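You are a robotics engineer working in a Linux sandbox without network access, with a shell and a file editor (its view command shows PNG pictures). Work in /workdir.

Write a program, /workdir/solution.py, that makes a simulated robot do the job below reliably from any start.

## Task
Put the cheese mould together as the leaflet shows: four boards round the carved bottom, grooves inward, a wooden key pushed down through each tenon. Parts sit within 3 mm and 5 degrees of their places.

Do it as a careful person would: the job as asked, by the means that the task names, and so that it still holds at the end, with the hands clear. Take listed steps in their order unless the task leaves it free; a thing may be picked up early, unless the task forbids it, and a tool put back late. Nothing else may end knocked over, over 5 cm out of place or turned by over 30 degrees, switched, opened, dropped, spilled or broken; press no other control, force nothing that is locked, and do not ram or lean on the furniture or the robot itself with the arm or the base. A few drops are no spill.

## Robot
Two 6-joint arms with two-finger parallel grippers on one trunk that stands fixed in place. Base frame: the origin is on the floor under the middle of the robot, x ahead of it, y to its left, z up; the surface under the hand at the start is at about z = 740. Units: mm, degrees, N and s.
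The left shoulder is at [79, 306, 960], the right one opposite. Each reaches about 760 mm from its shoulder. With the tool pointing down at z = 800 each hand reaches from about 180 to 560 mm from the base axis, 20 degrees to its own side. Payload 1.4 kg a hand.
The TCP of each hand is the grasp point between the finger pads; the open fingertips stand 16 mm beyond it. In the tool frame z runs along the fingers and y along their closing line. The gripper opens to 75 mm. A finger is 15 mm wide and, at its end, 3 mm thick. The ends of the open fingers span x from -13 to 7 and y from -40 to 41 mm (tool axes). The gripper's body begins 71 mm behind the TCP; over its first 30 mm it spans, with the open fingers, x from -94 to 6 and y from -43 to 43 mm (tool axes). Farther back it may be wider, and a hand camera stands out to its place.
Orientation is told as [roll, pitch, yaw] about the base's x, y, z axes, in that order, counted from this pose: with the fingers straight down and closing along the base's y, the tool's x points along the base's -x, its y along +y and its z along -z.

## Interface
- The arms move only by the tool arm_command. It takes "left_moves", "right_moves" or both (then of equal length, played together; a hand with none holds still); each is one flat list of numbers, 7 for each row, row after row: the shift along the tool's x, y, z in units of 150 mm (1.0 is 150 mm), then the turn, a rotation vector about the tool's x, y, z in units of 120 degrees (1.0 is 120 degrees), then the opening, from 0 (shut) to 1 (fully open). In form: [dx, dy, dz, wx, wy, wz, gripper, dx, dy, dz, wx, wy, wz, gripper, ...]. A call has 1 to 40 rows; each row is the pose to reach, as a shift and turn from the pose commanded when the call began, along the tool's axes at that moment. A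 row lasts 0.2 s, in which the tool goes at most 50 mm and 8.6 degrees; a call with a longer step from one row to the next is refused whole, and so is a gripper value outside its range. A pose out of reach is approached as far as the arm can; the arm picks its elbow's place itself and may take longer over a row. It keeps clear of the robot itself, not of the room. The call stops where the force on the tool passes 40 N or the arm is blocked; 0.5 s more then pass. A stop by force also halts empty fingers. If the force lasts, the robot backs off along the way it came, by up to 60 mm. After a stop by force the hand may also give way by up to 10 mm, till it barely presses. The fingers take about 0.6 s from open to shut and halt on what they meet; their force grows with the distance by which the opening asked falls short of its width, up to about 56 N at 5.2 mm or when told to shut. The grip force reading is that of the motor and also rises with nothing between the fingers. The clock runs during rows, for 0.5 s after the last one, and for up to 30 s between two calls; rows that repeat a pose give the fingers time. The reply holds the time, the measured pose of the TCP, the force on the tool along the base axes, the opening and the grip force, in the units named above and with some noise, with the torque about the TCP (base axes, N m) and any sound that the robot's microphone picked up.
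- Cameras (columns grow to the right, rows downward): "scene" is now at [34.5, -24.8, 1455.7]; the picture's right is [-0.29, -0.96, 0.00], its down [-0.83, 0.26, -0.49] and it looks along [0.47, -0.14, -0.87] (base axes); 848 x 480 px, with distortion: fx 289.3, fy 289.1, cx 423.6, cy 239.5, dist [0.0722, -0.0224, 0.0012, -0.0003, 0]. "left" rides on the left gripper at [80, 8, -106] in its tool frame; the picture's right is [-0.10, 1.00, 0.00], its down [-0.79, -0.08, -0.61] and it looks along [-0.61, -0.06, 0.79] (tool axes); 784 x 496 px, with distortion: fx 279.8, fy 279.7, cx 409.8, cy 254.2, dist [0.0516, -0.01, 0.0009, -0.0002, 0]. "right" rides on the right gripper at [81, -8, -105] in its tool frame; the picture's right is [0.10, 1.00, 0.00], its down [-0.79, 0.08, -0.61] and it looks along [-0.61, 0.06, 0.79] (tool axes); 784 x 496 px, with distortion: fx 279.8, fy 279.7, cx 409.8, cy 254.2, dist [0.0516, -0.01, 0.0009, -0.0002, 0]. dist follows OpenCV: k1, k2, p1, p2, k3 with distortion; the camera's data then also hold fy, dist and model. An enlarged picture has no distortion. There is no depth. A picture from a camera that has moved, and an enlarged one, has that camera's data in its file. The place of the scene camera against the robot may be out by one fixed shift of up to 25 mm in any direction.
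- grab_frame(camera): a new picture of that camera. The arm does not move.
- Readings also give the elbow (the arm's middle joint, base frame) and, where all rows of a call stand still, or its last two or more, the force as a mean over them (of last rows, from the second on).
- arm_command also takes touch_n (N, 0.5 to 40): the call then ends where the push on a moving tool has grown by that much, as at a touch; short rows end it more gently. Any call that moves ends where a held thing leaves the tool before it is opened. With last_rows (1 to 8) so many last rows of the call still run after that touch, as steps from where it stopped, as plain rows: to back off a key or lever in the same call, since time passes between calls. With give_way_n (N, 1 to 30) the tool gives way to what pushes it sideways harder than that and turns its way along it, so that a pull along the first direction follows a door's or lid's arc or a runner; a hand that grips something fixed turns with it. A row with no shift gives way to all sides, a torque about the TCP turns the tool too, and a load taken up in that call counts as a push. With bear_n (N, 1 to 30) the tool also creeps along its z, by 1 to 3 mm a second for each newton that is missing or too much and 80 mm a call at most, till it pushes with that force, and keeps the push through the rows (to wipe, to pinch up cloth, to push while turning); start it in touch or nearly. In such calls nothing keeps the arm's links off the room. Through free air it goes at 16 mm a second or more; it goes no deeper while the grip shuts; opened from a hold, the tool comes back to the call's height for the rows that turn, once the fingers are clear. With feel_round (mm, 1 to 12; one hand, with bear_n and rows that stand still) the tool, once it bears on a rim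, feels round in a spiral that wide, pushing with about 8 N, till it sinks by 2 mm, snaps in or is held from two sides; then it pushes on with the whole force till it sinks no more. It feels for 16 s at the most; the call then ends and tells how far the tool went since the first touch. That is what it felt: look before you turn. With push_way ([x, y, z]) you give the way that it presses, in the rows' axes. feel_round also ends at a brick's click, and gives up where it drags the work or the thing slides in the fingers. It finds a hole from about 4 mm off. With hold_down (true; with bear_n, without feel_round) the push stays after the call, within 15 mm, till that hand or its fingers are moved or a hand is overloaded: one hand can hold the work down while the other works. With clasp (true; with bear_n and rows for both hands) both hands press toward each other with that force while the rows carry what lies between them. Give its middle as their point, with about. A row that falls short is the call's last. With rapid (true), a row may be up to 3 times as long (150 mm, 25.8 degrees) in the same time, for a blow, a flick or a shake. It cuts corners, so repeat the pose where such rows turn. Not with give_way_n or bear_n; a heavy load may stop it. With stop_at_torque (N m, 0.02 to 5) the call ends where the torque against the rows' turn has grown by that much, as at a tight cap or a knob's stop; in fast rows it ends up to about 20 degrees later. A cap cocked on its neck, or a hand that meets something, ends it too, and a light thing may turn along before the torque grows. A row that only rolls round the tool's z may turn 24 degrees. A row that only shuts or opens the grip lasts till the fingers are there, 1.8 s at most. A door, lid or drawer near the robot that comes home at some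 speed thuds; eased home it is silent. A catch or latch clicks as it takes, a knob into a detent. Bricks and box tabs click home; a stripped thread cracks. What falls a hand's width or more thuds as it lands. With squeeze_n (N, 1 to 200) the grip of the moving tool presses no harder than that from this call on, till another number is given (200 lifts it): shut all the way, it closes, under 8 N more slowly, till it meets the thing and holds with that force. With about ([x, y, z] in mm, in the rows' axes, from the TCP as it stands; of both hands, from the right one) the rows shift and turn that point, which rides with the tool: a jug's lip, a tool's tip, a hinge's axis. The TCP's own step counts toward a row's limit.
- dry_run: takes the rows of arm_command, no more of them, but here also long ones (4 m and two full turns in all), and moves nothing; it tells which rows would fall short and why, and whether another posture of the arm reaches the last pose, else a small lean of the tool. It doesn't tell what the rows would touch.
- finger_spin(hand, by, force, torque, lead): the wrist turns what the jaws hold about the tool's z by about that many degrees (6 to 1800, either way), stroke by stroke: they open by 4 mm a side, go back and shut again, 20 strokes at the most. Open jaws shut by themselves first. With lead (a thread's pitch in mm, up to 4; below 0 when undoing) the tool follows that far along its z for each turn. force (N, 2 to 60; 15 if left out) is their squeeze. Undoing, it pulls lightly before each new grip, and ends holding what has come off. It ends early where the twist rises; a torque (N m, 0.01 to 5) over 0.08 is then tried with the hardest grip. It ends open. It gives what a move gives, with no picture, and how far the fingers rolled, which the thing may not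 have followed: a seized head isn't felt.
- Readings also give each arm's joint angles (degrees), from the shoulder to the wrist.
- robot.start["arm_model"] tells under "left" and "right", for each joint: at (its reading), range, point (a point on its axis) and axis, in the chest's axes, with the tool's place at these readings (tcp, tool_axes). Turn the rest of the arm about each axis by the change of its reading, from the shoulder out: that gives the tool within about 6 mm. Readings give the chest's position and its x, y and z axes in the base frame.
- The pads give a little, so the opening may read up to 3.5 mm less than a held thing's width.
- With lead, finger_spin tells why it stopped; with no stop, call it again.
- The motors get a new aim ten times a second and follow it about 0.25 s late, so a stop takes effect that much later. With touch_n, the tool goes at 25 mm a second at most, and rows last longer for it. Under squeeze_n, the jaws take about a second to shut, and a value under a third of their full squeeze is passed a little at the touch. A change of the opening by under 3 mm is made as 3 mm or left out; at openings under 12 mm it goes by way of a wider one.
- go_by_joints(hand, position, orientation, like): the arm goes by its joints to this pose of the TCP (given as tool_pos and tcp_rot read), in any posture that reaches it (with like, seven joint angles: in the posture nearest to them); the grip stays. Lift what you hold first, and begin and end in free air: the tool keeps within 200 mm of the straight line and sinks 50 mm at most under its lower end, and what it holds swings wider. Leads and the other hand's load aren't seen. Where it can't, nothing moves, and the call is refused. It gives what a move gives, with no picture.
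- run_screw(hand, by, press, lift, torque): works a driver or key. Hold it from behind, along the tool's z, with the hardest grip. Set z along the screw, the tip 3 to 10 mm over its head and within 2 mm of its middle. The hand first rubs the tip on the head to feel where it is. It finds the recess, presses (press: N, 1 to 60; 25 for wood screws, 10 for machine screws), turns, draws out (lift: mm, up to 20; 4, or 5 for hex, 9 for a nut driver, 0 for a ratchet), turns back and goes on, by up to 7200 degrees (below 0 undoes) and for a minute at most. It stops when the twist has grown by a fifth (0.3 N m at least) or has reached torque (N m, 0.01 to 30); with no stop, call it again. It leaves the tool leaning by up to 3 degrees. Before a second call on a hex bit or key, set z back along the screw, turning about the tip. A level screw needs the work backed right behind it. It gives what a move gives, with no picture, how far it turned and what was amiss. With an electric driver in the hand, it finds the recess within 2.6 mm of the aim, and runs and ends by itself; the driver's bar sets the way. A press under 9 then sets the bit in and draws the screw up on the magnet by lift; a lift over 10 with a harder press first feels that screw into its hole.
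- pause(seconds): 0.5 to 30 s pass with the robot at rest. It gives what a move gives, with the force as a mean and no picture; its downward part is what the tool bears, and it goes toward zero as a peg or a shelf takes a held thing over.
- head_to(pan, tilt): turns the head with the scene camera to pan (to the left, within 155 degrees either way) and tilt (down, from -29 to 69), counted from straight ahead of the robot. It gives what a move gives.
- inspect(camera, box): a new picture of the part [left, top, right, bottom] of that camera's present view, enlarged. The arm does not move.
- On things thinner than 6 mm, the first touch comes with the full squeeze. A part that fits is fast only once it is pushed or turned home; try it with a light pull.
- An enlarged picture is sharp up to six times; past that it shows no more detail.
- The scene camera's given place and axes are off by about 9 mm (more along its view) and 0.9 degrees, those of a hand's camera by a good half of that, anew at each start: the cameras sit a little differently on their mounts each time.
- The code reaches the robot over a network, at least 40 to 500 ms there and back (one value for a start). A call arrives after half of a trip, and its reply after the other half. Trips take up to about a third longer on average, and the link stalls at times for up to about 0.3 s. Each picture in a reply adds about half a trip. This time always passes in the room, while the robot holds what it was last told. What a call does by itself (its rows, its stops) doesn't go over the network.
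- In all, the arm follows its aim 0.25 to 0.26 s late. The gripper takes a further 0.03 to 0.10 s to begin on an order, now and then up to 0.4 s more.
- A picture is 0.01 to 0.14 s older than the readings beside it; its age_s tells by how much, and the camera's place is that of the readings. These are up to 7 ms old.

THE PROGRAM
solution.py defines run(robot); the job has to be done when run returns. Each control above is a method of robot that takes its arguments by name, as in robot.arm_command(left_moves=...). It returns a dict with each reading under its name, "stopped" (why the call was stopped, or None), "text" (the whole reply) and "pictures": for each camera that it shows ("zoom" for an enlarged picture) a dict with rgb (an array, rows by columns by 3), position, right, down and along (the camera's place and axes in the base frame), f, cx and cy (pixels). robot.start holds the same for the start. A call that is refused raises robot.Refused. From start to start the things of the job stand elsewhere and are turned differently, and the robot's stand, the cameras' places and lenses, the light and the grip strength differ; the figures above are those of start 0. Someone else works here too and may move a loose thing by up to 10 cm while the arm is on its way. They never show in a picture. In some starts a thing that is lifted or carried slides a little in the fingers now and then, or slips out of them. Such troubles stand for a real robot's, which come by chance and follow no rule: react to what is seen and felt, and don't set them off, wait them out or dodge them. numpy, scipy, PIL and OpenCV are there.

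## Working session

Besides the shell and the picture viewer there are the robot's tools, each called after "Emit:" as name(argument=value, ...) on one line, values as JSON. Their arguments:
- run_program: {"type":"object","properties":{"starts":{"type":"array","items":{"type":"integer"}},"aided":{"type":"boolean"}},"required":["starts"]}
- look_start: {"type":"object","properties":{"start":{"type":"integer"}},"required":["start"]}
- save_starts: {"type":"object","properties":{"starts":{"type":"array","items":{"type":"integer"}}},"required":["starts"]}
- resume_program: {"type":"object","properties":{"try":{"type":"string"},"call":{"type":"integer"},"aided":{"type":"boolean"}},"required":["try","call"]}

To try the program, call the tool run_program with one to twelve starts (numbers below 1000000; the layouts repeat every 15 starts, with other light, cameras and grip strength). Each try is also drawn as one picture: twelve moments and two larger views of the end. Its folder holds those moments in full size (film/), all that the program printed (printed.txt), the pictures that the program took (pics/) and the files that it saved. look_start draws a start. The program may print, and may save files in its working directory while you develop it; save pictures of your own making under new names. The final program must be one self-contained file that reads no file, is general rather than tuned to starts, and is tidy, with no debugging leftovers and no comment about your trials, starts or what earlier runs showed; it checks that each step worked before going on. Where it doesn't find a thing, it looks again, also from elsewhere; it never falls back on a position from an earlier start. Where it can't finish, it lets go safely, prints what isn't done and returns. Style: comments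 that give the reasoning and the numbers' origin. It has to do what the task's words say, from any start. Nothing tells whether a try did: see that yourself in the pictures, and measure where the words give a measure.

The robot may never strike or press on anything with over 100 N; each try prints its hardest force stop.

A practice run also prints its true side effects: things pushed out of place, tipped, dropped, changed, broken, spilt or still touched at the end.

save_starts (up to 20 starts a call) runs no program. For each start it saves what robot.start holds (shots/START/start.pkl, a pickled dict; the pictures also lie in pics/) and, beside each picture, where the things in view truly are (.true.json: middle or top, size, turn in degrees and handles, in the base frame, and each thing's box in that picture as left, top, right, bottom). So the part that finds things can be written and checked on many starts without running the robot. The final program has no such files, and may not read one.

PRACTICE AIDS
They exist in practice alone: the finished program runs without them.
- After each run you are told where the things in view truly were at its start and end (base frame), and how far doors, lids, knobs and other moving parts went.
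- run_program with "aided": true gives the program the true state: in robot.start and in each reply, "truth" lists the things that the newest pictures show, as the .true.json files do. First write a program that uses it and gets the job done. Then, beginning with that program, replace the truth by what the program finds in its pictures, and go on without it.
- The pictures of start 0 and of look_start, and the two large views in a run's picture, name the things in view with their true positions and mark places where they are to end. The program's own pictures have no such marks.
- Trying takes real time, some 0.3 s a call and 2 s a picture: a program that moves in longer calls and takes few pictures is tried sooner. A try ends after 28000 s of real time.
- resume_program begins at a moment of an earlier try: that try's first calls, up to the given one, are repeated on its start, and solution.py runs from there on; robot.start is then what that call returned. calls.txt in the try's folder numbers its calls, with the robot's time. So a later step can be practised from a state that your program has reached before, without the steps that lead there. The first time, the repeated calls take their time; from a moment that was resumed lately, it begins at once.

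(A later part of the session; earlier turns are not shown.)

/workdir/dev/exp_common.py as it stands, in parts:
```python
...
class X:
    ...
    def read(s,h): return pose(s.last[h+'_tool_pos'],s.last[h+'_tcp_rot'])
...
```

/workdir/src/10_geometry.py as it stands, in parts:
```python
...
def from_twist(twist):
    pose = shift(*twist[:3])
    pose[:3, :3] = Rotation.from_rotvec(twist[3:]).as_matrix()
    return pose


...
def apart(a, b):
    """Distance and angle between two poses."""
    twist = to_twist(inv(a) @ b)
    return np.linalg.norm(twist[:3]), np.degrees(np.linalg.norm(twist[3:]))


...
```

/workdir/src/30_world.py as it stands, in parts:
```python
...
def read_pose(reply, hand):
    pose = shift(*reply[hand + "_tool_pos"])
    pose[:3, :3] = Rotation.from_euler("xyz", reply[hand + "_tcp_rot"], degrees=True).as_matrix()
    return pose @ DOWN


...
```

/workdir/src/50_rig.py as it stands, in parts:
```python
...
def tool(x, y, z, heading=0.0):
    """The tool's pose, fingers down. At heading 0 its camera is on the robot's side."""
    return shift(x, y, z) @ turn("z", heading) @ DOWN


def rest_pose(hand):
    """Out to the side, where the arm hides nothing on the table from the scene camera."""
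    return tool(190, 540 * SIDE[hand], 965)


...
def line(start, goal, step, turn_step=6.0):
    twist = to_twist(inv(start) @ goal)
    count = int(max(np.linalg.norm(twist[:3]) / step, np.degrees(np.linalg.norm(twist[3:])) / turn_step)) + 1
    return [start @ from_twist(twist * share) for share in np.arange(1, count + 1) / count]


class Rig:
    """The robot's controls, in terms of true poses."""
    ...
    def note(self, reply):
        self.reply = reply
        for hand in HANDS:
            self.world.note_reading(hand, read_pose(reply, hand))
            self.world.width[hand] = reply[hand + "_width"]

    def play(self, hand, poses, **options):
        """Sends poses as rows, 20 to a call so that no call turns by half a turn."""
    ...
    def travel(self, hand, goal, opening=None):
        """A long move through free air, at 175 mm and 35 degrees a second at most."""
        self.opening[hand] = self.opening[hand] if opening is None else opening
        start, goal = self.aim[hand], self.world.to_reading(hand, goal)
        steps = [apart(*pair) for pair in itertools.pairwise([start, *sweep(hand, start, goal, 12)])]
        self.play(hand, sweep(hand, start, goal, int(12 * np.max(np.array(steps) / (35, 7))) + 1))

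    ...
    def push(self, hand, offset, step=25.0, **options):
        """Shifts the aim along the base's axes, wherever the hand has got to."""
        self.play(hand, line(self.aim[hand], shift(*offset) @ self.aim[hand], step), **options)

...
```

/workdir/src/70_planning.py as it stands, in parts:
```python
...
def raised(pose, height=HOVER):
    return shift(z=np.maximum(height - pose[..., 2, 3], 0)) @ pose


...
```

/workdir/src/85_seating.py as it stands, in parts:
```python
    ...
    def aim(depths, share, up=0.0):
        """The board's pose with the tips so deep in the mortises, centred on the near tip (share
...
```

```bash
cd /workdir; cat src/50_rig.py src/55_mould.py src/60_finding.py
```

```text
# ---------------------------------------------------------------- moving and looking

FULL_OPENING = 75.0


def in_fingers(part, mm):
    """The spread of a held part's sliding on the pads, on which it lies flat; a degree goes with a mm."""
    return spread((mm, 0.03, mm), (0.05, mm, 0.05))


def tool(x, y, z, heading=0.0):
    """The tool's pose, fingers down. At heading 0 its camera is on the robot's side."""
    return shift(x, y, z) @ turn("z", heading) @ DOWN


def rest_pose(hand):
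    """Out to the side, where the arm hides nothing on the table from the scene camera."""
    return tool(190, 540 * SIDE[hand], 965)


def sweep(hand, start, goal, count):
    """Poses on the way from start to goal. The way goes round the shoulder and keeps the roll
    joint within its range; what is level in the hand at both ends stays level."""
    def polar(pose):
        x, y = pose[:2, 3] - arm_base(hand)[:2]
        swing, heading = np.degrees(np.arctan2(y, x)), np.degrees(np.arctan2(-pose[0, 1], pose[1, 1]))
        tilt = to_twist(turn("z", -heading) @ pose @ DOWN)[3:]
        return np.r_[swing, np.hypot(x, y), pose[2, 3], wrap(heading - swing), tilt]

    way = np.linspace(polar(start), polar(goal), count + 1)[1:]
    poses = np.tile(np.eye(4), (count, 1, 1))
    poses[:, :3, :3] = Rotation.from_rotvec(way[:, 4:]).as_matrix()
    return (shift(*arm_base(hand)[:2]) @ turn("z", way[:, 0]) @ shift(way[:, 1], 0, way[:, 2])
            @ turn("z", way[:, 3]) @ poses @ DOWN)


def line(start, goal, step, turn_step=6.0):
    twist = to_twist(inv(start) @ goal)
    count = int(max(np.linalg.norm(twist[:3]) / step, np.degrees(np.linalg.norm(twist[3:])) / turn_step)) + 1
    return [start @ from_twist(twist * share) for share in np.arange(1, count + 1) / count]


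class Rig:
    """The robot's controls, in terms of true poses."""

    def __init__(self, robot):
        self.robot, self.world = robot, World(robot.start)
        self.lens = {camera: (data["f"], np.array([data["cx"], data["cy"]]), np.array(data["rgb"].shape[1::-1]))
                     for camera, data in robot.start["pictures"].items()}
        self.aim = dict(self.world.read)  # the poses last commanded, as readings
        self.opening = dict.fromkeys(HANDS, FULL_OPENING)
        self.reply = robot.start

    def note(self, reply):
        self.reply = reply
        for hand in HANDS:
            self.world.note_reading(hand, read_pose(reply, hand))
            self.world.width[hand] = reply[hand + "_width"]

    def play(self, hand, poses, **options):
        """Sends poses as rows, 20 to a call so that no call turns by half a turn."""
        for first in range(0, len(poses), 20):
            rows = [np.r_[to_twist(inv(self.aim[hand]) @ pose) / spread(150, 120), self.opening[hand] / FULL_OPENING]
                    for pose in poses[first:first + 20]]
            try:
                self.note(self.robot.arm_command(**{hand + "_moves": np.ravel(rows).tolist()}, **options))
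            except self.robot.Refused as refusal:
                raise Trouble(f"a move was refused: {refusal}") from None
            self.aim[hand] = poses[first + len(rows) - 1]
            if self.reply["stopped"] or any(key.startswith(hand + " hand out of reach") for key in self.reply):
                self.aim[hand] = self.world.read[hand]
                raise Trouble(f"the {hand} arm stopped: {self.reply['stopped'] or 'out of reach'}")

    def travel(self, hand, goal, opening=None):
        """A long move through free air, at 175 mm and 35 degrees a second at most."""
        self.opening[hand] = self.opening[hand] if opening is None else opening
        start, goal = self.aim[hand], self.world.to_reading(hand, goal)
        steps = [apart(*pair) for pair in itertools.pairwise([start, *sweep(hand, start, goal, 12)])]
        self.play(hand, sweep(hand, start, goal, int(12 * np.max(np.array(steps) / (35, 7))) + 1))

    def move(self, hand, goal, step=25.0, **options):
        """A straight move. The lag that the arm has now is expected to stay."""
        self.play(hand, line(self.aim[hand], self.aim[hand] @ inv(self.world.pose(hand)) @ goal, step), **options)

    def push(self, hand, offset, step=25.0, **options):
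        """Shifts the aim along the base's axes, wherever the hand has got to."""
        self.play(hand, line(self.aim[hand], shift(*offset) @ self.aim[hand], step), **options)

    def grip(self, hand, opening, **options):
        self.opening[hand] = opening
        self.play(hand, [self.aim[hand]] * 2, **options)

    def take_picture(self, camera, points, margin=10.0):
        """An enlarged picture that holds these points, with a margin in mm."""
        focal, centre, size = self.lens[camera]
        local = carry(inv(self.world.camera(camera)[0]), points)
        depth = np.maximum(local[:, 2:], 30)
        pixels, pad = local[:, :2] / depth * focal + centre, margin * focal / depth
        low, high = np.clip((pixels - pad).min(0), 0, size), np.clip((pixels + pad).max(0), 0, size)
        half = size / 2 * max(np.max((high - low) / size), 1 / 6)  # sharp up to six times
        middle = np.clip((low + high) / 2, half, size - half)
        reply = self.robot.inspect(camera=camera, box=np.r_[middle - half, middle + half].round().astype(int).tolist())
        picture = Picture(camera, reply["pictures"]["zoom"])
        # The camera's place comes with more decimals than the tool's pose does.
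        if camera == "scene":
            self.world.head = picture.given
        else:
            self.world.note_reading(camera, picture.given @ inv(self.world.mount[camera]))
        return picture

    def look(self, camera, parts, points=None, margin=12.0):
        """Looks at parts (or at points among them) and returns those that are not where they were
        believed. A part that fits badly may have been nudged or have slid: it is sought round about."""
        world = self.world
        if points is None:
            points = np.vstack([carry(world.pose(part), part.shape.corners) for part in parts])
        picture = self.take_picture(camera, points, margin)
        before = world.save()
        strays = [part for part, share in world_from(world, picture).items() if share is not None and share < FITS]
        if strays:
            world.restore(before)
            for part in strays:
                world.loosen(part, in_fingers(part, 5) if part.hand else flat_spread(part.anchor, 6, 5))
            shares = world_from(world, picture)
            strays = [part for part in strays if (shares[part] or 0) < FITS]
        if strays:
            world.restore(before)
            others = [part for part in world.known() if part not in strays]
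            world_from(world, picture, others)
        return [part for part in parts if part in strays]

    def see(self, camera, parts, points=None, margin=12.0):
        for part in self.look(camera, parts, points, margin):
            raise Trouble(f"a {part.kind} is not where it was")


# ---------------------------------------------------------------- the mould
# It is built where both arms reach it with their fingers straight down: the tenon boards near and
# far, the mortise boards left and right.

SEAT_TURNS = {"tenon": (90, -90), "mortise": (0, 180)}


def mould_frame(world):
    """The bottom's pose, with that one of its four like ways round which faces the robot."""
    pose = world.pose(world.known("bottom")[0])
    return pose @ turn("z", wrap(yaw_of(pose), 90) - yaw_of(pose))


def seats(frame, kind):
    return [frame @ turn("z", angle) @ shift(y=-SEAT) for angle in SEAT_TURNS[kind]]


def key_seat(end):
    """A key's place in a tenon board's frame: its head's shoulders rest on the tenon."""
    return shift(end * np.mean(KEY_HOLE_X), 0, TENON_Z[1] - KEY_NECK) @ turn("z", 90)


def key_seats(world):
    return [(board, end) for board in world.known("tenon") for end in (1, -1)]


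def misfit(world, part, seat):
    """Distance and angle from a seat; a key may be either way round."""
    ways = (0, 180) if part.kind == "key" else (0,)
    return min((apart(seat @ turn("z", way), world.pose(part)) for way in ways), key=lambda gap: gap[1])


def sitter(world, kind, seat, within=(4.5, 6.0)):
    """The part that sits at a seat, if any."""
    return next((part for part in world.known(kind) if not part.hand and np.all(np.less(misfit(world, part, seat), within))), None)


def is_seated(world, part):
    if not world.known("bottom"):
        return False
    if part.kind == "key":
        places = [world.pose(board) @ key_seat(end) for board, end in key_seats(world)]
    else:
        places = seats(mould_frame(world), part.kind)
    return any(sitter(world, part.kind, place) is part for place in places)


def is_upright(pose):
    return pose[2, 2] > 0.9


# ---------------------------------------------------------------- finding the parts

CELL = 3.0
GRID_X, GRID_Y = np.arange(190, 740, CELL), np.arange(-700, 700, CELL)
UPRIGHT = np.eye(4)
# The ways in which each kind comes to rest on the table, from its own frame to a frame on the table.
FALLEN = shift(0, BOARD_TOP / 2, BOARD_FACE) @ turn("x", 90)
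RESTS = {"bottom": [UPRIGHT], "mortise": [UPRIGHT, FALLEN], "tenon": [UPRIGHT, FALLEN], "holder": [UPRIGHT],
         "key": [shift(0, KEY_TOP / 2, KEY_FACE) @ turn("x", 90)]}


def likeness(world, picture, colour):
    """For each pixel, the chance that it has this colour. What other wood hides, or a part already
    found, may be anything."""
    tints = tint(cv2.GaussianBlur(picture.rgb, (0, 0), 0.8)) - table_tint(world, picture)
    odds = np.array([np.exp(-0.5 * np.minimum(unlikeness(tints, np.array(n)), 40)) for n in range(ANY)])
    chance = (odds[colour] + 0.35 * (odds[PINE:GREY].sum(0) - odds[colour])) / (odds.sum(0) + 1e-3)
    eye = world.camera(picture.camera)[0]
    hidden = np.zeros(chance.shape, np.uint8)
    for part in world.known():
        for low, high in part.shape.boxes:
            pixels = picture.project(eye, carry(world.pose(part), box(*zip(low, high))))[0]
            cv2.fillConvexPoly(hidden, cv2.convexHull(pixels.round().astype(np.int32)), 1)
    return np.where(hidden, 0.3, chance).astype(np.float32)


def likely_poses(world, picture, kind):
    """Poses at which a kind of part may rest, best first. Its colour must fill its cross-sections at
    three heights, and must not go on round it at all of them."""
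    shape, eye = SHAPES[kind], world.camera(picture.camera)[0]
    chance = likeness(world, picture, shape.colour)
    ground = np.stack(np.meshgrid(GRID_X, GRID_Y, [TABLE], indexing="ij"), -1)[:, :, 0]
    span = np.arange(-36, 37) * CELL
    patch = np.stack(np.meshgrid(span, span, [0], indexing="ij"), -1).reshape(-1, 3)
    found = []
    for rest in RESTS[kind]:
        low, high = np.percentile(carry(rest, shape.corners)[:, 2], (0, 100))
        heights = low + (high - low) * np.array([0.08, 0.63, 0.94])
        layers = [picture.sample(picture.project(eye, ground + (0, 0, z))[0], chance) for z in heights]
        yaws = np.arange(0, {"bottom": 90, "key": 360}.get(kind, 180), 5)
        scores = []
        for yaw in yaws:
            cuts = [shape.holds(carry(inv(turn("z", yaw) @ rest), patch + (0, 0, z))).reshape(len(span), -1) for z in heights]
            core = np.all(cuts, 0).astype(np.uint8)
            rim = cv2.dilate(core, np.ones((7, 7))) - cv2.dilate(core, np.ones((3, 3)))
            filled = [cv2.filter2D(layer, -1, cut / cut.sum()) for layer, cut in zip(layers, cuts)]
            scores.append(np.mean(filled, 0) - 0.7 * cv2.filter2D(np.min(layers, 0), -1, rim / rim.sum()))
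        best, turned = np.max(scores, 0), np.argmax(scores, 0)
        for i, j in np.argwhere((best == cv2.dilate(best, np.ones((11, 11)))) & (best > 0.35)):
            found.append((best[i, j], on_table(GRID_X[i], GRID_Y[j], yaws[turned[i, j]]) @ rest))
    return [pose for _, pose in sorted(found, key=lambda entry: -entry[0])]


def try_poses(rig, part, guesses, camera="scene"):
    """Looks closely at each guess (a pose, its spread, and what it is relative to) and keeps the best fit."""
    world = rig.world
    before, best = world.save(), None
    least = 0.45  # parts not yet found may hide some of the outline
    for pose, size, jacobian in guesses:
        world.put_by(part, pose, size, jacobian)
        part.star = 0.0
        picture = rig.take_picture(camera, carry(pose, part.shape.corners), 25)
        share = world_from(world, picture, within=14.0)[part] or 0
        if share > least and apart(pose, world.pose(part))[0] < 45:
            least, best = share, world.save()
        world.restore(before)
        if least > 0.8:
            break
    world.restore(best or before)
    return best is not None


def key_places(world):
    """Where keys may stand: in the holders and in the tenons."""
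    places = [(holder, shift(x, 0, KEY_IN_HOLDER) @ turn("z", 90)) for holder in world.known("holder") for x in both(HOLDER_HOLE)]
    places += [(board, key_seat(end)) for board in world.known("tenon") if is_seated(world, board) for end in (1, -1)]
    return [(world.pose(base) @ place, spread(0.7, (2, 2, 12)), world.part(base)[1]) for base, place in places]


def find_missing(rig, picture):
    world = rig.world

    def vacant(pose, kind):
        middle = carry(pose, [SHAPES[kind].middle + (0, 0, 15 * (kind == "key"))])
        return not any(part.shape.holds(carry(inv(world.pose(part)), middle), 1)[0] for part in world.known())

    for kind in RESTS:
        for part in [part for part in world.parts if part.kind == kind and part.anchor is None]:
            if kind == "key" and try_poses(rig, part, [guess for guess in key_places(world) if vacant(guess[0], kind)]):
                continue
            poses = [pose for pose in likely_poses(world, picture, kind) if vacant(pose, kind)][:4]
            unrelated = np.zeros((6, len(world.state)))
            try_poses(rig, part, [(pose, flat_spread(pose, 40, 10), unrelated) for pose in poses], picture.camera)
```

```bash
cd /workdir; cat src/70_planning.py src/80_handling.py
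```

```text
# ---------------------------------------------------------------- planning

HOVER = 905.0       # the tool's height on its way: a carried board then clears the seated keys by 30 mm
LEEWAY = 4.0        # degrees kept from the joints' limits, for the arm's errors and for corrections
SITE_X = 350.0      # nearer, a hand's camera would meet the trunk; farther, the far seat is out of reach
BOARD_GRIP = 46.0   # height of the grasp on a board; the fingertips stay 10 mm above the bottom's face
FINGERTIP = np.array([7.5, 0, 14.6])  # in the tool's frame
KEY_GRIP = 60.0     # on a key; the fingertips stay 5 mm above the boards when it is seated


def dots(shape, spacing):
    """Points all over the outside of a shape's solids."""
    points = []
    for solid in shape.solids:
        for a, b, c in solid[ConvexHull(solid).simplices]:
            count = int(max(np.linalg.norm([b - a, c - a, c - b], axis=1)) / spacing) + 1
            points += [a + ((b - a) * i + (c - a) * j) / count for i in range(count + 1) for j in range(count + 1 - i)]
    return np.array(points)[np.unique(np.round(np.array(points) * 2 / spacing), axis=0, return_index=True)[1]]


FINGER_DOTS = {sign: dots(shape, 8) for sign, shape in FINGERS.items()}
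BODY_DOTS = np.vstack([dots(PALM, 30), dots(CAMERA_MOUNT, 25)])
PART_DOTS = {kind: dots(shape, 16) for kind, shape in SHAPES.items()}


def hand_dots(pose, opening):
    return carry(pose, np.vstack([FINGER_DOTS[sign] + (0, sign * opening / 2, 0) for sign in (1, -1)] + [BODY_DOTS]))


def obstacles(world, without=()):
    return [(part.shape, world.pose(part)) for part in world.known() if not part.hand and part not in without]


def gap(points, things):
    """The least distance from points to any of the things, up to 60 mm."""
    points, least = np.reshape(points, (-1, 3)), 60.0
    for shape, pose in things:
        local = carry(inv(pose), points)
        local = local[np.linalg.norm(local - shape.middle, axis=1) < shape.radius + least]
        outside = np.maximum(np.maximum(shape.boxes[:, :1] - local, local - shape.boxes[:, 1:]), 0)
        least = np.linalg.norm(outside, axis=2).min(initial=least)
    return least


def hand_gap(poses, opening, things):
    points = hand_dots(np.array(poses), opening)
    return min(gap(points, things + [(TRUNK, np.eye(4))]), points[..., 2].min() - TABLE + 4, BACK - points[..., 0].max())


def raised(pose, height=HOVER):
    return shift(z=np.maximum(height - pose[..., 2, 3], 0)) @ pose


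def reaches(world, hand, poses, spare=LEEWAY):
    """Whether the hand can be at these poses and above them. The arm's own errors count: a pose
    must be in reach as the arm reads it."""
    errors = np.degrees(world.state[world.slots[hand, "zeros"]])
    return np.minimum(leeway(hand, poses, errors), leeway(hand, raised(poses), errors)) > spare


@dataclass
class Grasp:
    hand: str
    hold: np.ndarray     # the tool in the part's frame, once it is gripped
    take: np.ndarray     # the same as the fingers begin to close; closing rocks or turns the part into the hold
    opening: float
    cost: float

    def approach(self, pose):
        """The tool's pose at a part, and the one from which it moves straight in."""
        return pose @ self.take, pose @ self.take @ shift(z=-50)


def board_holds(kind, for_seating):
    """Holds on a board's top edge, and their costs. For seating, the tool stands nearly upright
    and a little towards its camera, which then sees the board's near end from straight above."""
    alongs = {"tenon": (5, -20, 30, 48, -45), "mortise": (22, 0, -30, 50, -55, 75, -75)}[kind][:1 if for_seating else None]
    pitches = (0, 12) if for_seating else (0, 12, 24, 36, -12, -24)
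    return [(turn("z", way) @ shift(-along, 0, BOARD_GRIP) @ turn("y", -pitch) @ DOWN, abs(pitch) / 12 + abs(along) / 30)
            for way in (0, 180) for along in alongs for pitch in pitches]


def board_grasps(kind, for_seating):
    """A board too far away for an upright tool is taken with the fingers leaning across it: it
    rocks onto the pads as they close, about a line below the grasp."""
    grasps = []
    for (hold, cost), lean, hand in itertools.product(board_holds(kind, for_seating), (0, 7, -7, 14, -14, 21, -21, 28, -28), HANDS):
        take = shift(z=25) @ turn("x", lean) @ shift(z=-25) @ hold
        needed = 2 * BOARD_FACE + 2 * (BOARD_TOP - 25) * abs(np.sin(np.radians(lean)))
        grasps += [Grasp(hand, hold, take, needed + spare, cost + (lean / 9) ** 2 + (spare < 15)) for spare in (20, 11)]
    return grasps


def key_grasps():
    """A key is held by its broad faces. It is loose in the holder's round hole, so it can be taken
    a little askew."""
    return [Grasp(hand, hold, turn("z", twist) @ shift(z=KEY_NECK) @ turn("x", lean) @ shift(z=-KEY_NECK) @ hold, 30,
                  abs(pitch) / 8 + abs(lean) / 4 + abs(twist) / 12)
            for hand, way, pitch in itertools.product(HANDS, (0, 180), (0, 10, 20))
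            for hold in [turn("z", way) @ shift(z=KEY_GRIP) @ turn("y", -pitch) @ DOWN]
            for lean, twist in itertools.product((0, 4, -4, 8, -8), (0, 12, -12))]


def workable(world, part, pose, grasps, things=None, most=1):
    """The cheapest of the grasps that reach a part at this pose and keep clear of the others."""
    things = obstacles(world, [part]) if things is None else things
    found = []
    for hand in HANDS:
        own = [grasp for grasp in grasps if grasp.hand == hand]
        tools = pose @ np.array([grasp.take for grasp in own]).reshape(-1, 4, 4)
        found += itertools.compress(own, reaches(world, hand, tools))
    rated = []
    for grasp in sorted(found, key=lambda grasp: grasp.cost):
        if len(rated) >= most and grasp.cost > rated[most - 1].cost:
            break
        room = hand_gap(grasp.approach(pose), grasp.opening, things)
        if room > 2:
            rated = sorted(rated + [replace(grasp, cost=grasp.cost + max(12 - room, 0) / 2)], key=lambda g: g.cost)
    return rated[:most]


def seating_poses(kind, seat):
    """Where a part must be able to go to be seated: the seat, and where its way in begins."""
    start = {"tenon": shift(y=-25), "mortise": shift(y=-60), "key": shift(z=45)}[kind]
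    return np.array([seat, seat @ start])


def seating_grasps(world, kind, seat):
    """Those that can bring a part of this kind into the seat."""
    grasps = key_grasps() if kind == "key" else board_grasps(kind, for_seating=True)
    ways = [seat @ turn("z", way) for way in ((0, 180) if kind == "key" else (0,))]
    verdicts = {}
    for grasp in grasps:
        if (grasp.hand, grasp.hold.tobytes()) not in verdicts:
            tools = [seating_poses(kind, way) @ grasp.hold for way in ways]
            verdicts[grasp.hand, grasp.hold.tobytes()] = any(
                reaches(world, grasp.hand, poses).all() and hand_gap(poses, 30, []) > 8 for poses in tools)
    # The arm on the seat's own side is less stretched, and so steadier.
    across = (seat[1, 3] - mould_frame(world)[1, 3]) / SEAT
    return [replace(grasp, cost=grasp.cost - SIDE[grasp.hand] * across / 2)
            for grasp in grasps if verdicts[grasp.hand, grasp.hold.tobytes()] and grasp.cost < 7]


def route(world, hand, goal, opening):
    """Poses to travel by. Where the direct way would swing something into the trunk or the things
    at the back, the hand first draws to the middle of its reach and does its turning there."""
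    start, load, things = world.pose(hand), world.held(hand), obstacles(world)

    def drawn_in(pose):
        outward = pose[:2, 3] - arm_base(hand)[:2]
        return raised(shift(*outward * (380 / np.linalg.norm(outward) - 1)) @ pose, HOVER + 35)

    def room(stops):
        poses = np.vstack([sweep(hand, a, b, 10) for a, b in itertools.pairwise([start, *stops])])
        least = hand_gap(poses, opening, things) if reaches(world, hand, poses, -3).all() else -100
        if load:
            points = carry(poses @ load.anchor, PART_DOTS[load.kind][::3])
            least = min(least, gap(points, things + [(TRUNK, np.eye(4))]), BACK + 5 - points[..., 0].max())
        return min(least, 15)

    return max([[goal], [drawn_in(start), goal], [drawn_in(goal), goal], [drawn_in(start), drawn_in(goal), goal]], key=room)


def keep_clear(frame):
    """The ground that building the mould takes: the mortise boards come from beyond the tenons' tips."""
    return Shape(ANY, [box(both(BOARD_END + 8), both(BOARD_END + 58), (0, BOARD_TOP))]), frame


def drag_way(start, site, via):
    """The bottom's poses on its way to the site."""
    corners = [start] + ([on_table(*via, yaw_of(start) / 2)] if via else []) + [site]
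    return [pose for a, b in itertools.pairwise(corners) for pose in line(a, b, 12)]


def choose_site(world):
    """The site and the bottom's way there. The holders stay where they are; the fewer boards
    have to be moved, the better."""
    start, fixed = mould_frame(world), obstacles(world, world.known("bottom", "tenon", "mortise"))
    boards = [carry(world.pose(board), PART_DOTS[board.kind]) for board in world.known("tenon", "mortise")]
    fixed_dots = np.vstack([carry(world.pose(part), PART_DOTS[part.kind]) for part in world.known("holder", "key")])
    options = []
    for y, via in itertools.product((0, 15, -15, 30, -30, 45, -45, 60, -60, 80, -80), (None, (start[0, 3], 0), (SITE_X, start[1, 3]))):
        site = on_table(SITE_X, y, 0)
        way = drag_way(start, site, via)
        taken = [keep_clear(site)] + [(SHAPES["bottom"], pose) for pose in way]
        crowding = max(10 - gap(fixed_dots, taken[:1]), 0) + max(15 - gap(carry(np.array(way), PART_DOTS["bottom"]), fixed), 0)
        moves = sum(gap(points, taken) < 12 for points in boards)
        options.append((2 * crowding + moves + (y / 35) ** 2 + 0.7 * bool(via), site, way))
    return min(options, key=lambda option: option[0])[1:]


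def drag_hold(world, way):
    """The hand, and its pose in the bottom's frame, that can follow the way for longest."""
    things, way = obstacles(world, world.known("bottom")), np.array(way)
    options = []
    for hand, heading, pitch, back in itertools.product(HANDS, range(-90, 91, 15), (0, 12, 24, 36), (0, 25)):
        hold = turn("z", heading) @ shift(-back, 0, PLATE_Z[1]) @ turn("y", -pitch) @ DOWN @ shift(*-FINGERTIP)
        steps = np.argmin(np.r_[reaches(world, hand, way @ hold, 8), False])
        options.append((len(way) - steps + pitch / 12 + back / 20 + abs(heading) / 200, hand, hold, steps))
    for _, hand, hold, steps in sorted(options, key=lambda option: option[0]):
        if steps >= min(len(way), 4) and hand_gap(way[:steps:2] @ hold, FULL_OPENING, things) > 10:
            return hand, hold, list(way[:steps])
    raise Trouble("no way to move the bottom")


def cheapest(world, places, grasps):
    """For each place, what each grasp costs there, as far as reach alone tells."""
    return np.array([np.where(reaches(world, grasp.hand, places @ grasp.take), grasp.cost, np.inf) for grasp in grasps]
                    + [np.full(len(places), np.inf)])


def parking(world, board, reserved, wanted):
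    """A grasp, and a free place to stand a board, from where the wanted grasps can take it. Each
    of their lists stands for one seat; the more of them are served, the better."""
    things, pose = obstacles(world, [board]), world.pose(board)
    general = board_grasps(board.kind, for_seating=False)
    takes = [grasp for hand in HANDS for way in (1, -1) for grasp in workable(
        world, board, pose, [grasp for grasp in general if grasp.hand == hand and grasp.hold[1, 1] * way > 0], things, most=10)]
    x, y, yaw = [axis.ravel() for axis in np.meshgrid(np.arange(260, 590, 30), np.arange(-510, 511, 30), np.arange(0, 360, 15))]
    places = on_table(x, y, yaw)
    corners = carry(places, board.shape.corners)
    aside = corners[..., 1] - np.mean([world.pose(holder)[1, 3] for holder in world.known("holder")])  # from the table's middle
    places = places[(corners[..., 0].min(1) > 215) & (corners[..., 0].max(1) < 650) & (abs(aside).max(1) < 520)]
    setting = cheapest(world, places, [replace(grasp, take=grasp.hold) for grasp in takes])
    places, setting = places[setting.min(0) < np.inf], setting[:, setting.min(0) < np.inf]
    cost = setting.min(0) + np.linalg.norm(places[:, :2, 3] - pose[:2, 3], axis=1) / 200
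    for grasps in wanted:
        # A place that serves no wanted grasp is still a gain if it is nearer to the hand that is wanted.
        away = np.min([np.linalg.norm(places[:, :2, 3] - arm_base(grasp.hand)[:2], axis=1) for grasp in grasps], 0)
        direct = cheapest(world, places, [grasp for grasp in grasps if grasp.cost < 3.5]).min(0)
        cost += np.minimum(direct, 6 + np.maximum(away, 400) / 25) / len(wanted)
    best = None
    for n in np.argsort(cost):
        if best and cost[n] > best[0]:
            break
        room = gap(carry(places[n], PART_DOTS[board.kind][::3]), things + reserved)
        total, grasp = cost[n] + max(45 - room, 0) / 6, takes[setting[:, n].argmin()]
        if room > 15 and (not best or total < best[0]) and hand_gap([places[n] @ grasp.hold], 40, things) > 8:
            best = total, grasp, places[n]
    if not best:
        raise Trouble(f"no way to move a {board.kind} board")
    return best[1:]


# ---------------------------------------------------------------- handling

def rise(rig, hand):
    pose = rig.world.pose(hand)
    if pose[2, 3] < HOVER - 10:
        rig.push(hand, (0, 0, HOVER - pose[2, 3]))


def go_to(rig, hand, goal, opening=None):
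    """Up, and over to a pose at the height of travel."""
    rise(rig, hand)
    load = rig.world.held(hand)
    for stop in route(rig.world, hand, goal, 20 if load else opening or rig.opening[hand]):
        rig.travel(hand, stop, opening)
    if load:
        rig.world.loosen(load, in_fingers(load, 1.5))
        check_grip(rig, load)


def rest(rig, hand):
    if apart(rig.world.pose(hand), rest_pose(hand))[0] > 70:
        go_to(rig, hand, rest_pose(hand))


def go_over(rig, hand, pose, opening=None):
    """Brings a hand above a pose, with the other out of its way."""
    rest(rig, OTHER[hand])
    go_to(rig, hand, raised(pose), opening)


def settle(rig, hand, goal, within=1.5, tries=3):
    """Moves until the readings, as corrected, are at the goal: friction holds back small moves."""
    for _ in range(tries):
        rig.move(hand, goal)
        distance, angle = apart(rig.world.pose(hand), goal)
        if distance < within and angle < within:
            break


def check_grip(rig, part):
    thickness = 2 * (KEY_FACE if part.kind == "key" else BOARD_FACE)
    if not thickness - 4.5 < rig.world.width[part.hand] < thickness + 2.5:  # the pads give by up to 3.5 mm
        raise Trouble(f"the {part.kind} is not in the fingers")


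def pick(rig, part, grasp):
    world, hand = rig.world, grasp.hand
    go_over(rig, hand, grasp.approach(world.pose(part))[1], grasp.opening)
    rig.see(hand, [part], margin=40)
    settle(rig, hand, grasp.approach(world.pose(part))[1], 2.5)
    rig.see(hand, [part], margin=20)
    settle(rig, hand, world.pose(part) @ grasp.take @ shift(z=-32), 2.0)
    settle(rig, hand, world.pose(part) @ grasp.take, 2.0)
    rig.see(hand, [part], margin=20)
    if apart(world.pose(hand), world.pose(part) @ grasp.take)[0] > 2.5:
        settle(rig, hand, world.pose(part) @ grasp.take, 2.0)
    rig.grip(hand, 0)
    # Closing lays the part flat on the pads; along them it stays where it was.
    astray = to_twist(inv(world.pose(hand)) @ world.pose(part) @ grasp.take) * (1, 0, 1, 0, 1, 0)
    world.put(part, from_twist(astray) @ inv(grasp.hold), in_fingers(part, 1.5) + spread(0.3, 0.3), hand)
    check_grip(rig, part)
    rig.push(hand, (0, 0, 45), step=12)
    rig.see(hand, [part], margin=20)


def release(rig, part, opening=38.0):
    """Opens the fingers where the part is, and goes up."""
    world, hand = rig.world, part.hand
    pose, jacobian = world.part(part)
    rig.grip(hand, opening)
    if part.kind == "key":
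        world.put_by(part, pose, spread(1.5, 3), jacobian)
    else:
        world.put_by(part, on_table(*pose[:2, 3], yaw_of(pose)), flat_spread(UPRIGHT, 1.5, 1), jacobian)
    rig.play(hand, line(rig.aim[hand], rig.aim[hand] @ shift(z=-50), 15))
    rig.see(hand, [part], margin=30)


def bring(rig, part, pose, step=20.0):
    rig.move(part.hand, pose @ inv(part.anchor), step)


def park(rig, board, grasp, place):
    world = rig.world
    pick(rig, board, grasp)
    go_over(rig, grasp.hand, place @ inv(board.anchor))
    rig.see(grasp.hand, [board], margin=60)
    for height in (25, 6):
        bring(rig, board, shift(z=height) @ place)
        rig.see(grasp.hand, [board], margin=40)
    bring(rig, board, shift(z=-2) @ place, 4)
    release(rig, board)


PRESS = 14.0  # the arm gives by about 2 mm a newton, so this presses with about 7 N


def drag(rig, way):
    """The bottom is too wide to grip. Both fingertips press on it and slide it along."""
    world, bottom = rig.world, rig.world.known("bottom")[0]
    hand, hold, way = drag_hold(world, way)
    go_over(rig, hand, way[0] @ hold, FULL_OPENING)
    rig.see(hand, [bottom], margin=30)
    square = inv(world.pose(bottom)) @ mould_frame(world)
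    settle(rig, hand, shift(z=12) @ world.pose(bottom) @ square @ hold, 2.5)
    rig.see(hand, [bottom])
    rig.move(hand, shift(z=-PRESS) @ world.pose(bottom) @ square @ hold, step=6)
    for first in range(1, len(way), 8):
        stretch = way[first:first + 8]
        hold = inv(world.pose(bottom) @ square) @ world.pose(hand)
        rig.play(hand, [world.to_reading(hand, shift(z=-PRESS) @ pose @ hold) for pose in stretch])
        tool_pose, jacobian = world.hand(hand)
        pose = tool_pose @ inv(square @ hold)
        world.put_by(bottom, on_table(*pose[:2, 3], yaw_of(pose)), flat_spread(UPRIGHT, 4, 4), jacobian)
        rig.see(hand, [bottom], margin=25)
    # The arm's lag is taken back first, or the fingertips would skid as they lift.
    rig.play(hand, line(rig.aim[hand], shift(z=4) @ world.read[hand], 6))
    rig.push(hand, (0, 0, 50))
    world.loosen(bottom, flat_spread(UPRIGHT, 2, 2))
    rig.see(hand, [bottom], margin=25)
```

```bash
cd /workdir; cat src/85_seating.py src/90_run.py; cat dev/hooks.py dev/lib.py dev/draw.py tools/build.py
```

```text
# ---------------------------------------------------------------- seating the parts

def jostle(world, mm, degrees):
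    """Whatever is in the mould may have been moved by a touch."""
    for part in world.known("bottom", "tenon", "mortise"):
        if not part.hand and apart(world.pose(part), mould_frame(world))[0] < 110:
            world.loosen(part, flat_spread(UPRIGHT, mm, degrees))


def seat_tenon_board(rig, board, number):
    """Sets the board down beside the bottom and slides its groove over the bottom's edge."""
    world, hand, bottom = rig.world, board.hand, rig.world.known("bottom")[0]

    def seat():
        return seats(mould_frame(world), "tenon")[number]

    go_over(rig, hand, seat() @ shift(y=-24) @ inv(board.anchor))
    rig.see(hand, [board, bottom])
    for out, up in ((24, 35), (22, 8), (18, 1.5), (13, 0.3), (9, 0), (6.5, 0), (2, 0), (-2, 0)):
        bring(rig, board, seat() @ shift(0, -out, up))
        if out < 5:
            jostle(world, 0.7, 0.4)
        rig.see(hand, [board, bottom])
        trace_step("tenon", out, inv(seat()) @ world.pose(board))
    release(rig, board)
    rig.see(hand, [board, bottom])
    trace_step("tenon free", 0, inv(seat()) @ world.pose(board))


def tenon_tips(world, seat):
    """The middles of the two tenons' tips that point at a mortise board's seat."""
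    tips = [carry(world.pose(board), [(end * BOARD_END, 0, np.mean(TENON_Z)) for end in (1, -1)]) for board in world.known("tenon")]
    return np.array([pair[np.linalg.norm(pair - seat[:3, 3], axis=1).argmin()] for pair in tips])


def seat_mortise_board(rig, board, number):
    """The tenons have under a millimetre of play in the mortises and no chamfer at their sides.
    So the board comes a little askew and takes them one at a time, the one below the camera first."""
    world, hand, bottom = rig.world, board.hand, rig.world.known("bottom")[0]
    tenons = world.known("tenon")
    near = np.sign(board.anchor[0, 0])  # the end of the board that is towards the camera
    mortises = np.array([(end * np.mean(MORTISE_X), BOARD_FACE, np.mean(MORTISE_Z)) for end in (near, -near)])

    def seat():
        return seats(mould_frame(world), "mortise")[number]

    def tips():
        """The near tip and the far one, in the board's frame."""
        local = carry(inv(world.pose(board)), tenon_tips(world, seat()))
        return local[np.argsort(-near * local[:, 0])]

    def aim(depths, share, up=0.0):
        """The board's pose with the tips so deep in the mortises, centred on the near tip (share
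        0), on the far one (1) or between them."""
        points = carry(world.pose(board), tips())
        yaw = np.degrees(np.arctan2(*(near * (points[0] - points[1]))[1::-1])
                         + near * np.arcsin((depths[0] - depths[1]) / (2 * SEAT)))
        offsets = carry(turn("z", yaw), mortises - np.outer(depths, (0, 1, 0)))
        return shift(z=up) @ on_table(*((points - offsets).T @ (1 - share, share))[:2], yaw)

    def view():
        rig.see(hand, [board, *tenons], np.vstack([tenon_tips(world, seat()), carry(seat(), box(both(85), (30,), (50,)))]), 30)

    go_over(rig, hand, aim((-16, -22), 0) @ inv(board.anchor))
    view()
    for depths, share, up in (((-16, -22), 0, 40), ((-15, -21), 0, 8), ((-12, -18), 0, 1.5), ((-8, -14), 0, 0.2), ((-5, -11), 0, 0),
                              ((-3, -9), 0, 0), ((-1.2, -7.2), 0, 0), ((2, -5), 0, 0), ((4, -3), 1, 0), ((5.5, -1.2), 1, 0),
                              ((7, 3), 1, 0), ((12, 11), 0.5, 0), ((22, 22), 0.5, 0), ((33, 33), 0.5, 0), ((38, 38), 0.5, 0),
                              ((42, 42), 0.5, 0)):
        bring(rig, board, aim(depths, share, up))
        if depths[0] > -2:
            jostle(world, 1.0, 0.4)
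        view()
        trace_step("mortise", depths, inv(aim(depths, share)) @ world.pose(board), (mortises - tips()).round(1).tolist())
    release(rig, board)
    trace_step("mortise free", 0, inv(seat()) @ world.pose(board))


def seat_key(rig, key, board, end):
    world, hand = rig.world, key.hand

    def seat():
        ways = [world.pose(board) @ key_seat(end) @ turn("z", way) for way in (0, 180)]
        return max(ways, key=lambda way: (way @ inv(key.anchor))[1, 1])

    def view():
        rig.see(hand, [key, board], np.vstack([carry(seat(), [(0, 0, KEY_NECK)]), carry(world.pose(key), [(0, 0, 0), (0, 0, 45)])]), 35)

    go_over(rig, hand, seat() @ inv(key.anchor))
    view()
    for height in (60, 45, 38, 33, 30, 25, 15, 5, -3):
        bring(rig, key, seat() @ shift(z=height))
        if height < 28:
            world.loosen(key, in_fingers(key, 0.5))
            jostle(world, 0.3, 0.2)
        view()
        trace_step("key", height, inv(seat()) @ world.pose(key))
    release(rig, key, 20)
    trace_step("key free", 0, inv(seat()) @ world.pose(key))


# ---------------------------------------------------------------- the job

def survey(rig):
    """With the arms out of the way, checks what is believed and finds what is missing."""
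    world = rig.world
    for hand in HANDS:
        rest(rig, hand)
    for part in world.known():
        if rig.look("scene", [part], margin=25):
            part.anchor = None
    find_missing(rig, rig.take_picture("scene", box((230, BACK), both(650), (TABLE, TABLE + BOARD_TOP)), 0))
    if len(world.known()) < len(world.parts):
        raise Trouble("not all parts were found")


def calibrate(rig, hand):
    """Two wide views of the parts tell the arm's errors; the fingers' outline, its camera's place."""
    world = rig.world
    for pose, opening in ((tool(380, 200 * SIDE[hand], 960), FULL_OPENING), (tool(380, 60 * SIDE[hand], 930, -60 * SIDE[hand]), 30)):
        go_over(rig, hand, pose, opening)
        world_from(world, rig.take_picture(hand, carry(pose, box(both(300), both(300), (100,)))))
        absorb(world, rig.take_picture(hand, carry(world.pose(hand), box((-30, 8), both(opening / 2 + 18), (-40, 15)))), [], fingers=True)
    world_from(world, rig.take_picture(hand, carry(pose, box(both(300), both(300), (100,)))))


def find_groove(rig, board):
    """The scene camera sees neither face of a board that points at it; a hand looks from the side."""
    world, pose = rig.world, rig.world.pose(board)
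    views = [(hand, shift(*pose[:2, 3]) @ turn("z", yaw_of(pose) + bearing) @ tool(-distance, 0, 930))
             for distance in (70, 130, 190) for bearing in (90, -90, 60, -60, 120, -120, 40, -40, 140, -140) for hand in HANDS]
    for hand, view in views:
        if board.star >= 1:
            return
        if reaches(world, hand, view) and hand_gap([view], FULL_OPENING, []) > 20:
            go_over(rig, hand, view, FULL_OPENING)
            rig.see(hand, [board])
    raise Trouble("a board's groove could not be made out")


def place_bottom(rig):
    """Step 1: clears the site and the way to it of boards, and slides the bottom there."""
    world = rig.world
    site, way = choose_site(world)
    taken = [keep_clear(site)] + [(SHAPES["bottom"], pose) for pose in way[::2]]
    for board in world.known("tenon", "mortise"):
        if gap(carry(world.pose(board), PART_DOTS[board.kind]), taken) < 12:
            wanted = [seating_grasps(world, board.kind, seat) for seat in seats(site, board.kind)]
            park(rig, board, *parking(world, board, taken, wanted))
    for _ in range(4):
        distance, angle = apart(mould_frame(world), site)
        if distance < 10 and angle < 4:
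            return
        here = mould_frame(world)
        ahead = np.argmin([apart(here, pose)[0] for pose in way])
        drag(rig, line(here, way[min(ahead + 2, len(way) - 1)], 12) + way[ahead + 3:])
    raise Trouble("the bottom would not slide to its place")


def place_boards(rig, kind):
    """Steps 2 and 3. A board that no seating grasp reaches, or whose groove would face the wrong
    way, is first stood somewhere else."""
    world = rig.world
    for _ in range(8):
        places = seats(mould_frame(world), kind)
        free = [number for number, seat in enumerate(places) if not sitter(world, kind, seat)]
        boards = [board for board in world.known(kind) if not is_seated(world, board)]
        if not free:
            return
        wanted = {number: seating_grasps(world, kind, places[number]) for number in free}
        direct = {(board, number): workable(world, board, world.pose(board), wanted[number]) for board in boards for number in free}
        costs = {pair: grasps[0].cost if grasps else 15 for pair, grasps in direct.items()}
        pairs = min((list(zip(boards, order)) for order in itertools.permutations(free)), key=lambda pairs: sum(map(costs.get, pairs)))
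        board, number = min(pairs, key=costs.get)
        if direct[board, number]:
            pick(rig, board, direct[board, number][0])
            (seat_tenon_board if kind == "tenon" else seat_mortise_board)(rig, board, number)
        else:
            park(rig, board, *parking(world, board, [keep_clear(mould_frame(world))], [wanted[number]]))
    raise Trouble(f"the {kind} boards would not seat")


def place_keys(rig):
    """Step 4."""
    world = rig.world
    for _ in range(6):
        holes = [(board, end) for board, end in key_seats(world) if not sitter(world, "key", world.pose(board) @ key_seat(end))]
        keys = [key for key in world.known("key") if not is_seated(world, key)]
        if not holes:
            return
        options = [(grasp, key, hole) for hole in holes
                   for wanted in [seating_grasps(world, "key", world.pose(hole[0]) @ key_seat(hole[1]))]
                   for key in keys for grasp in workable(world, key, world.pose(key), wanted)]
        if not options:
            raise Trouble("no key can be taken")
        grasp, key, hole = min(options, key=lambda option: option[0].cost)
        pick(rig, key, grasp)
        seat_key(rig, key, *hole)
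    raise Trouble("the keys would not seat")


def run(robot):
    rig = Rig(robot)
    rig.note(robot.head_to(pan=0, tilt=60))
    survey(rig)
    for hand in HANDS:
        calibrate(rig, hand)
    for board in rig.world.known("tenon", "mortise"):
        find_groove(rig, board)
    place_bottom(rig)
    place_boards(rig, "tenon")
    place_boards(rig, "mortise")
    place_keys(rig)
    survey(rig)
# ---- development hooks (never in the final program)
import time as _time, os as _os, traceback as _tb
exec(open('/workdir/dev/draw.py').read())
_S={'n':0,'rig':None}; _log=open('log.txt','w',buffering=1)
def L(*a): print(*a,file=_log)
def f1(v): return '['+' '.join('%.1f'%x for x in np.ravel(v))+']'
def tw(T): t=to_twist(T); return f1(t[:3])+f1(np.degrees(t[3:]))
def trace_step(name,s,T,*more): L('  >>',name,s,tw(T),*more)
_absorb=absorb
def absorb(world,picture,*a,**k):
    o=_absorb(world,picture,*a,**k); _S['last']=(picture,o)
    _os.makedirs('ov',exist_ok=True); cv2.imwrite('ov/%03d.jpg'%_S['n'],overlay(world,picture,o),[1,92])
    sh=[(p,agreement(world,o,p)) for p in world.known()] if len(o.rows) else []
    L('  pic',_S['n'],picture.camera,' '.join('%s%d:%.2f'%(p.kind[0],world.parts.index(p),s) for p,s in sh if s is not None))
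    return o
_tp=Rig.take_picture
def _take(self,*a,**k): _S['n']+=1; _S['rig']=self; return _tp(self,*a,**k)
Rig.take_picture=_take
_play=Rig.play
def _p(self,hand,poses,**k):
    try: _play(self,hand,poses,**k)
    finally: L('  mv',hand,len(poses),'t%.0f'%self.reply['t'],f1(self.world.pose(hand)[:3,3]),'lag',f1(self.world.read[hand][:3,3]-self.aim[hand][:3,3]),'F',f1(self.reply[hand+'_force']),'w',self.reply[hand+'_width'],self.reply.get('sound','') or '',self.reply['stopped'] or '')
Rig.play=_p
def _wrap(name):
    f=globals()[name]
    def g(rig,*a,**k):
        L(name.upper(),*[('%s%d@%s'%(x.kind,rig.world.parts.index(x),f1(rig.world.pose(x)[:3,3])) if isinstance(x,Part) else '%s c%.1f o%.0f'%(x.hand,x.cost,x.opening) if isinstance(x,Grasp) else x) for x in a if not isinstance(x,(list,np.ndarray))])
        try: return f(rig,*a,**k)
        except Trouble as t:
            if not hasattr(t,'seen'): t.seen=1; L('TROUBLE',t,'in',name); print('TROUBLE',t,'in',name,'pic',_S['n'])
            raise
    globals()[name]=g
for _n in 'survey calibrate find_groove pick release park drag seat_tenon_board seat_mortise_board seat_key let_go stand_up squeeze'.split():
    if _n in globals(): _wrap(_n)
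_run=run
def run(robot):
    t=_time.time()
    try: _run(robot)
    except Trouble: pass
    print('real %.0f s, %d pictures'%(_time.time()-t,_S['n']))
import glob as _g
for _f in sorted(_g.glob('/workdir/src/*.py')): exec(compile(open(_f).read(),_f,'exec'))
DEBUG=[]
def overlay(world,picture,outline,name=None):
    """found points green, missed red; redrawn at the present estimate"""
    im=np.ascontiguousarray(picture.rgb.astype(np.uint8)[...,::-1]).copy()
    if len(outline.rows):
        found=getattr(outline,'found',np.ones(len(outline.rows),bool))
        for p,t,f,m in zip(outline.pixels,outline.tangent,found,outline.is_mark):
            a,b=[tuple(int(v) for v in np.round((p+s*2.5*t)*16)) for s in(-1,1)]
            cv2.line(im,a,b,(255,255,0) if f else (255,0,255),1,cv2.LINE_AA,4)
    if name: cv2.imwrite(name,im)
    return im
"""build.py [extra dev files...]: concatenates src/*.py (+ extras) into solution.py"""
import glob,sys
extra=sys.argv[1:]
s=''.join(open(f).read() for f in sorted(glob.glob('/workdir/src/*.py')))
for f in extra: s+='\n\n'+open(f).read()
open('/workdir/solution.py','w').write(s)
compile(s,'solution.py','exec'); print(len(s.splitlines()),'lines')
```

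```bash
cd /workdir; cat > dev/exp_lag.py <<'EOF'
import pickle
def run(robot):
    rig=Rig(robot); rng=np.random.default_rng(1); log=[]
    for hand,p in (("left",tool(350,70,850)),("right",tool(420,-40,850,30))):
        rig.travel(hand,raised(p)); rig.travel(hand,p)
        base=rig.aim[hand].copy()
        for k in range(70):
            size=[0.5,1,2,4,8][k%5]
            step=np.r_[rng.normal(0,size,3),np.radians(rng.normal(0,size/4,3))]
            goal=rig.aim[hand]@from_twist(step)
            if apart(goal,base)[0]>30: goal=base
            rows=[goal]*(1+(k//5)%2*2)
            rig.play(hand,line(rig.aim[hand],goal,25)[:-1]+rows)
            r1=rig.world.read[hand].copy(); q1=rig.reply[hand+'_joint angles']; F=rig.reply[hand+'_force']
            r2=None
            if k%7==0:
                rig.note(robot.pause(seconds=1)); r2=read_pose(rig.reply,hand)
            log.append((hand,rig.aim[hand].copy(),r1,q1,F,r2,rig.reply['t'],len(rows)))
        rig.push(hand,(0,0,100)); rig.travel(hand,rest_pose(hand))
    pickle.dump(log,open('lag.pkl','wb'))
EOF
python3 tools/build.py dev/exp_lag.py
```

```text
1607 lines
```

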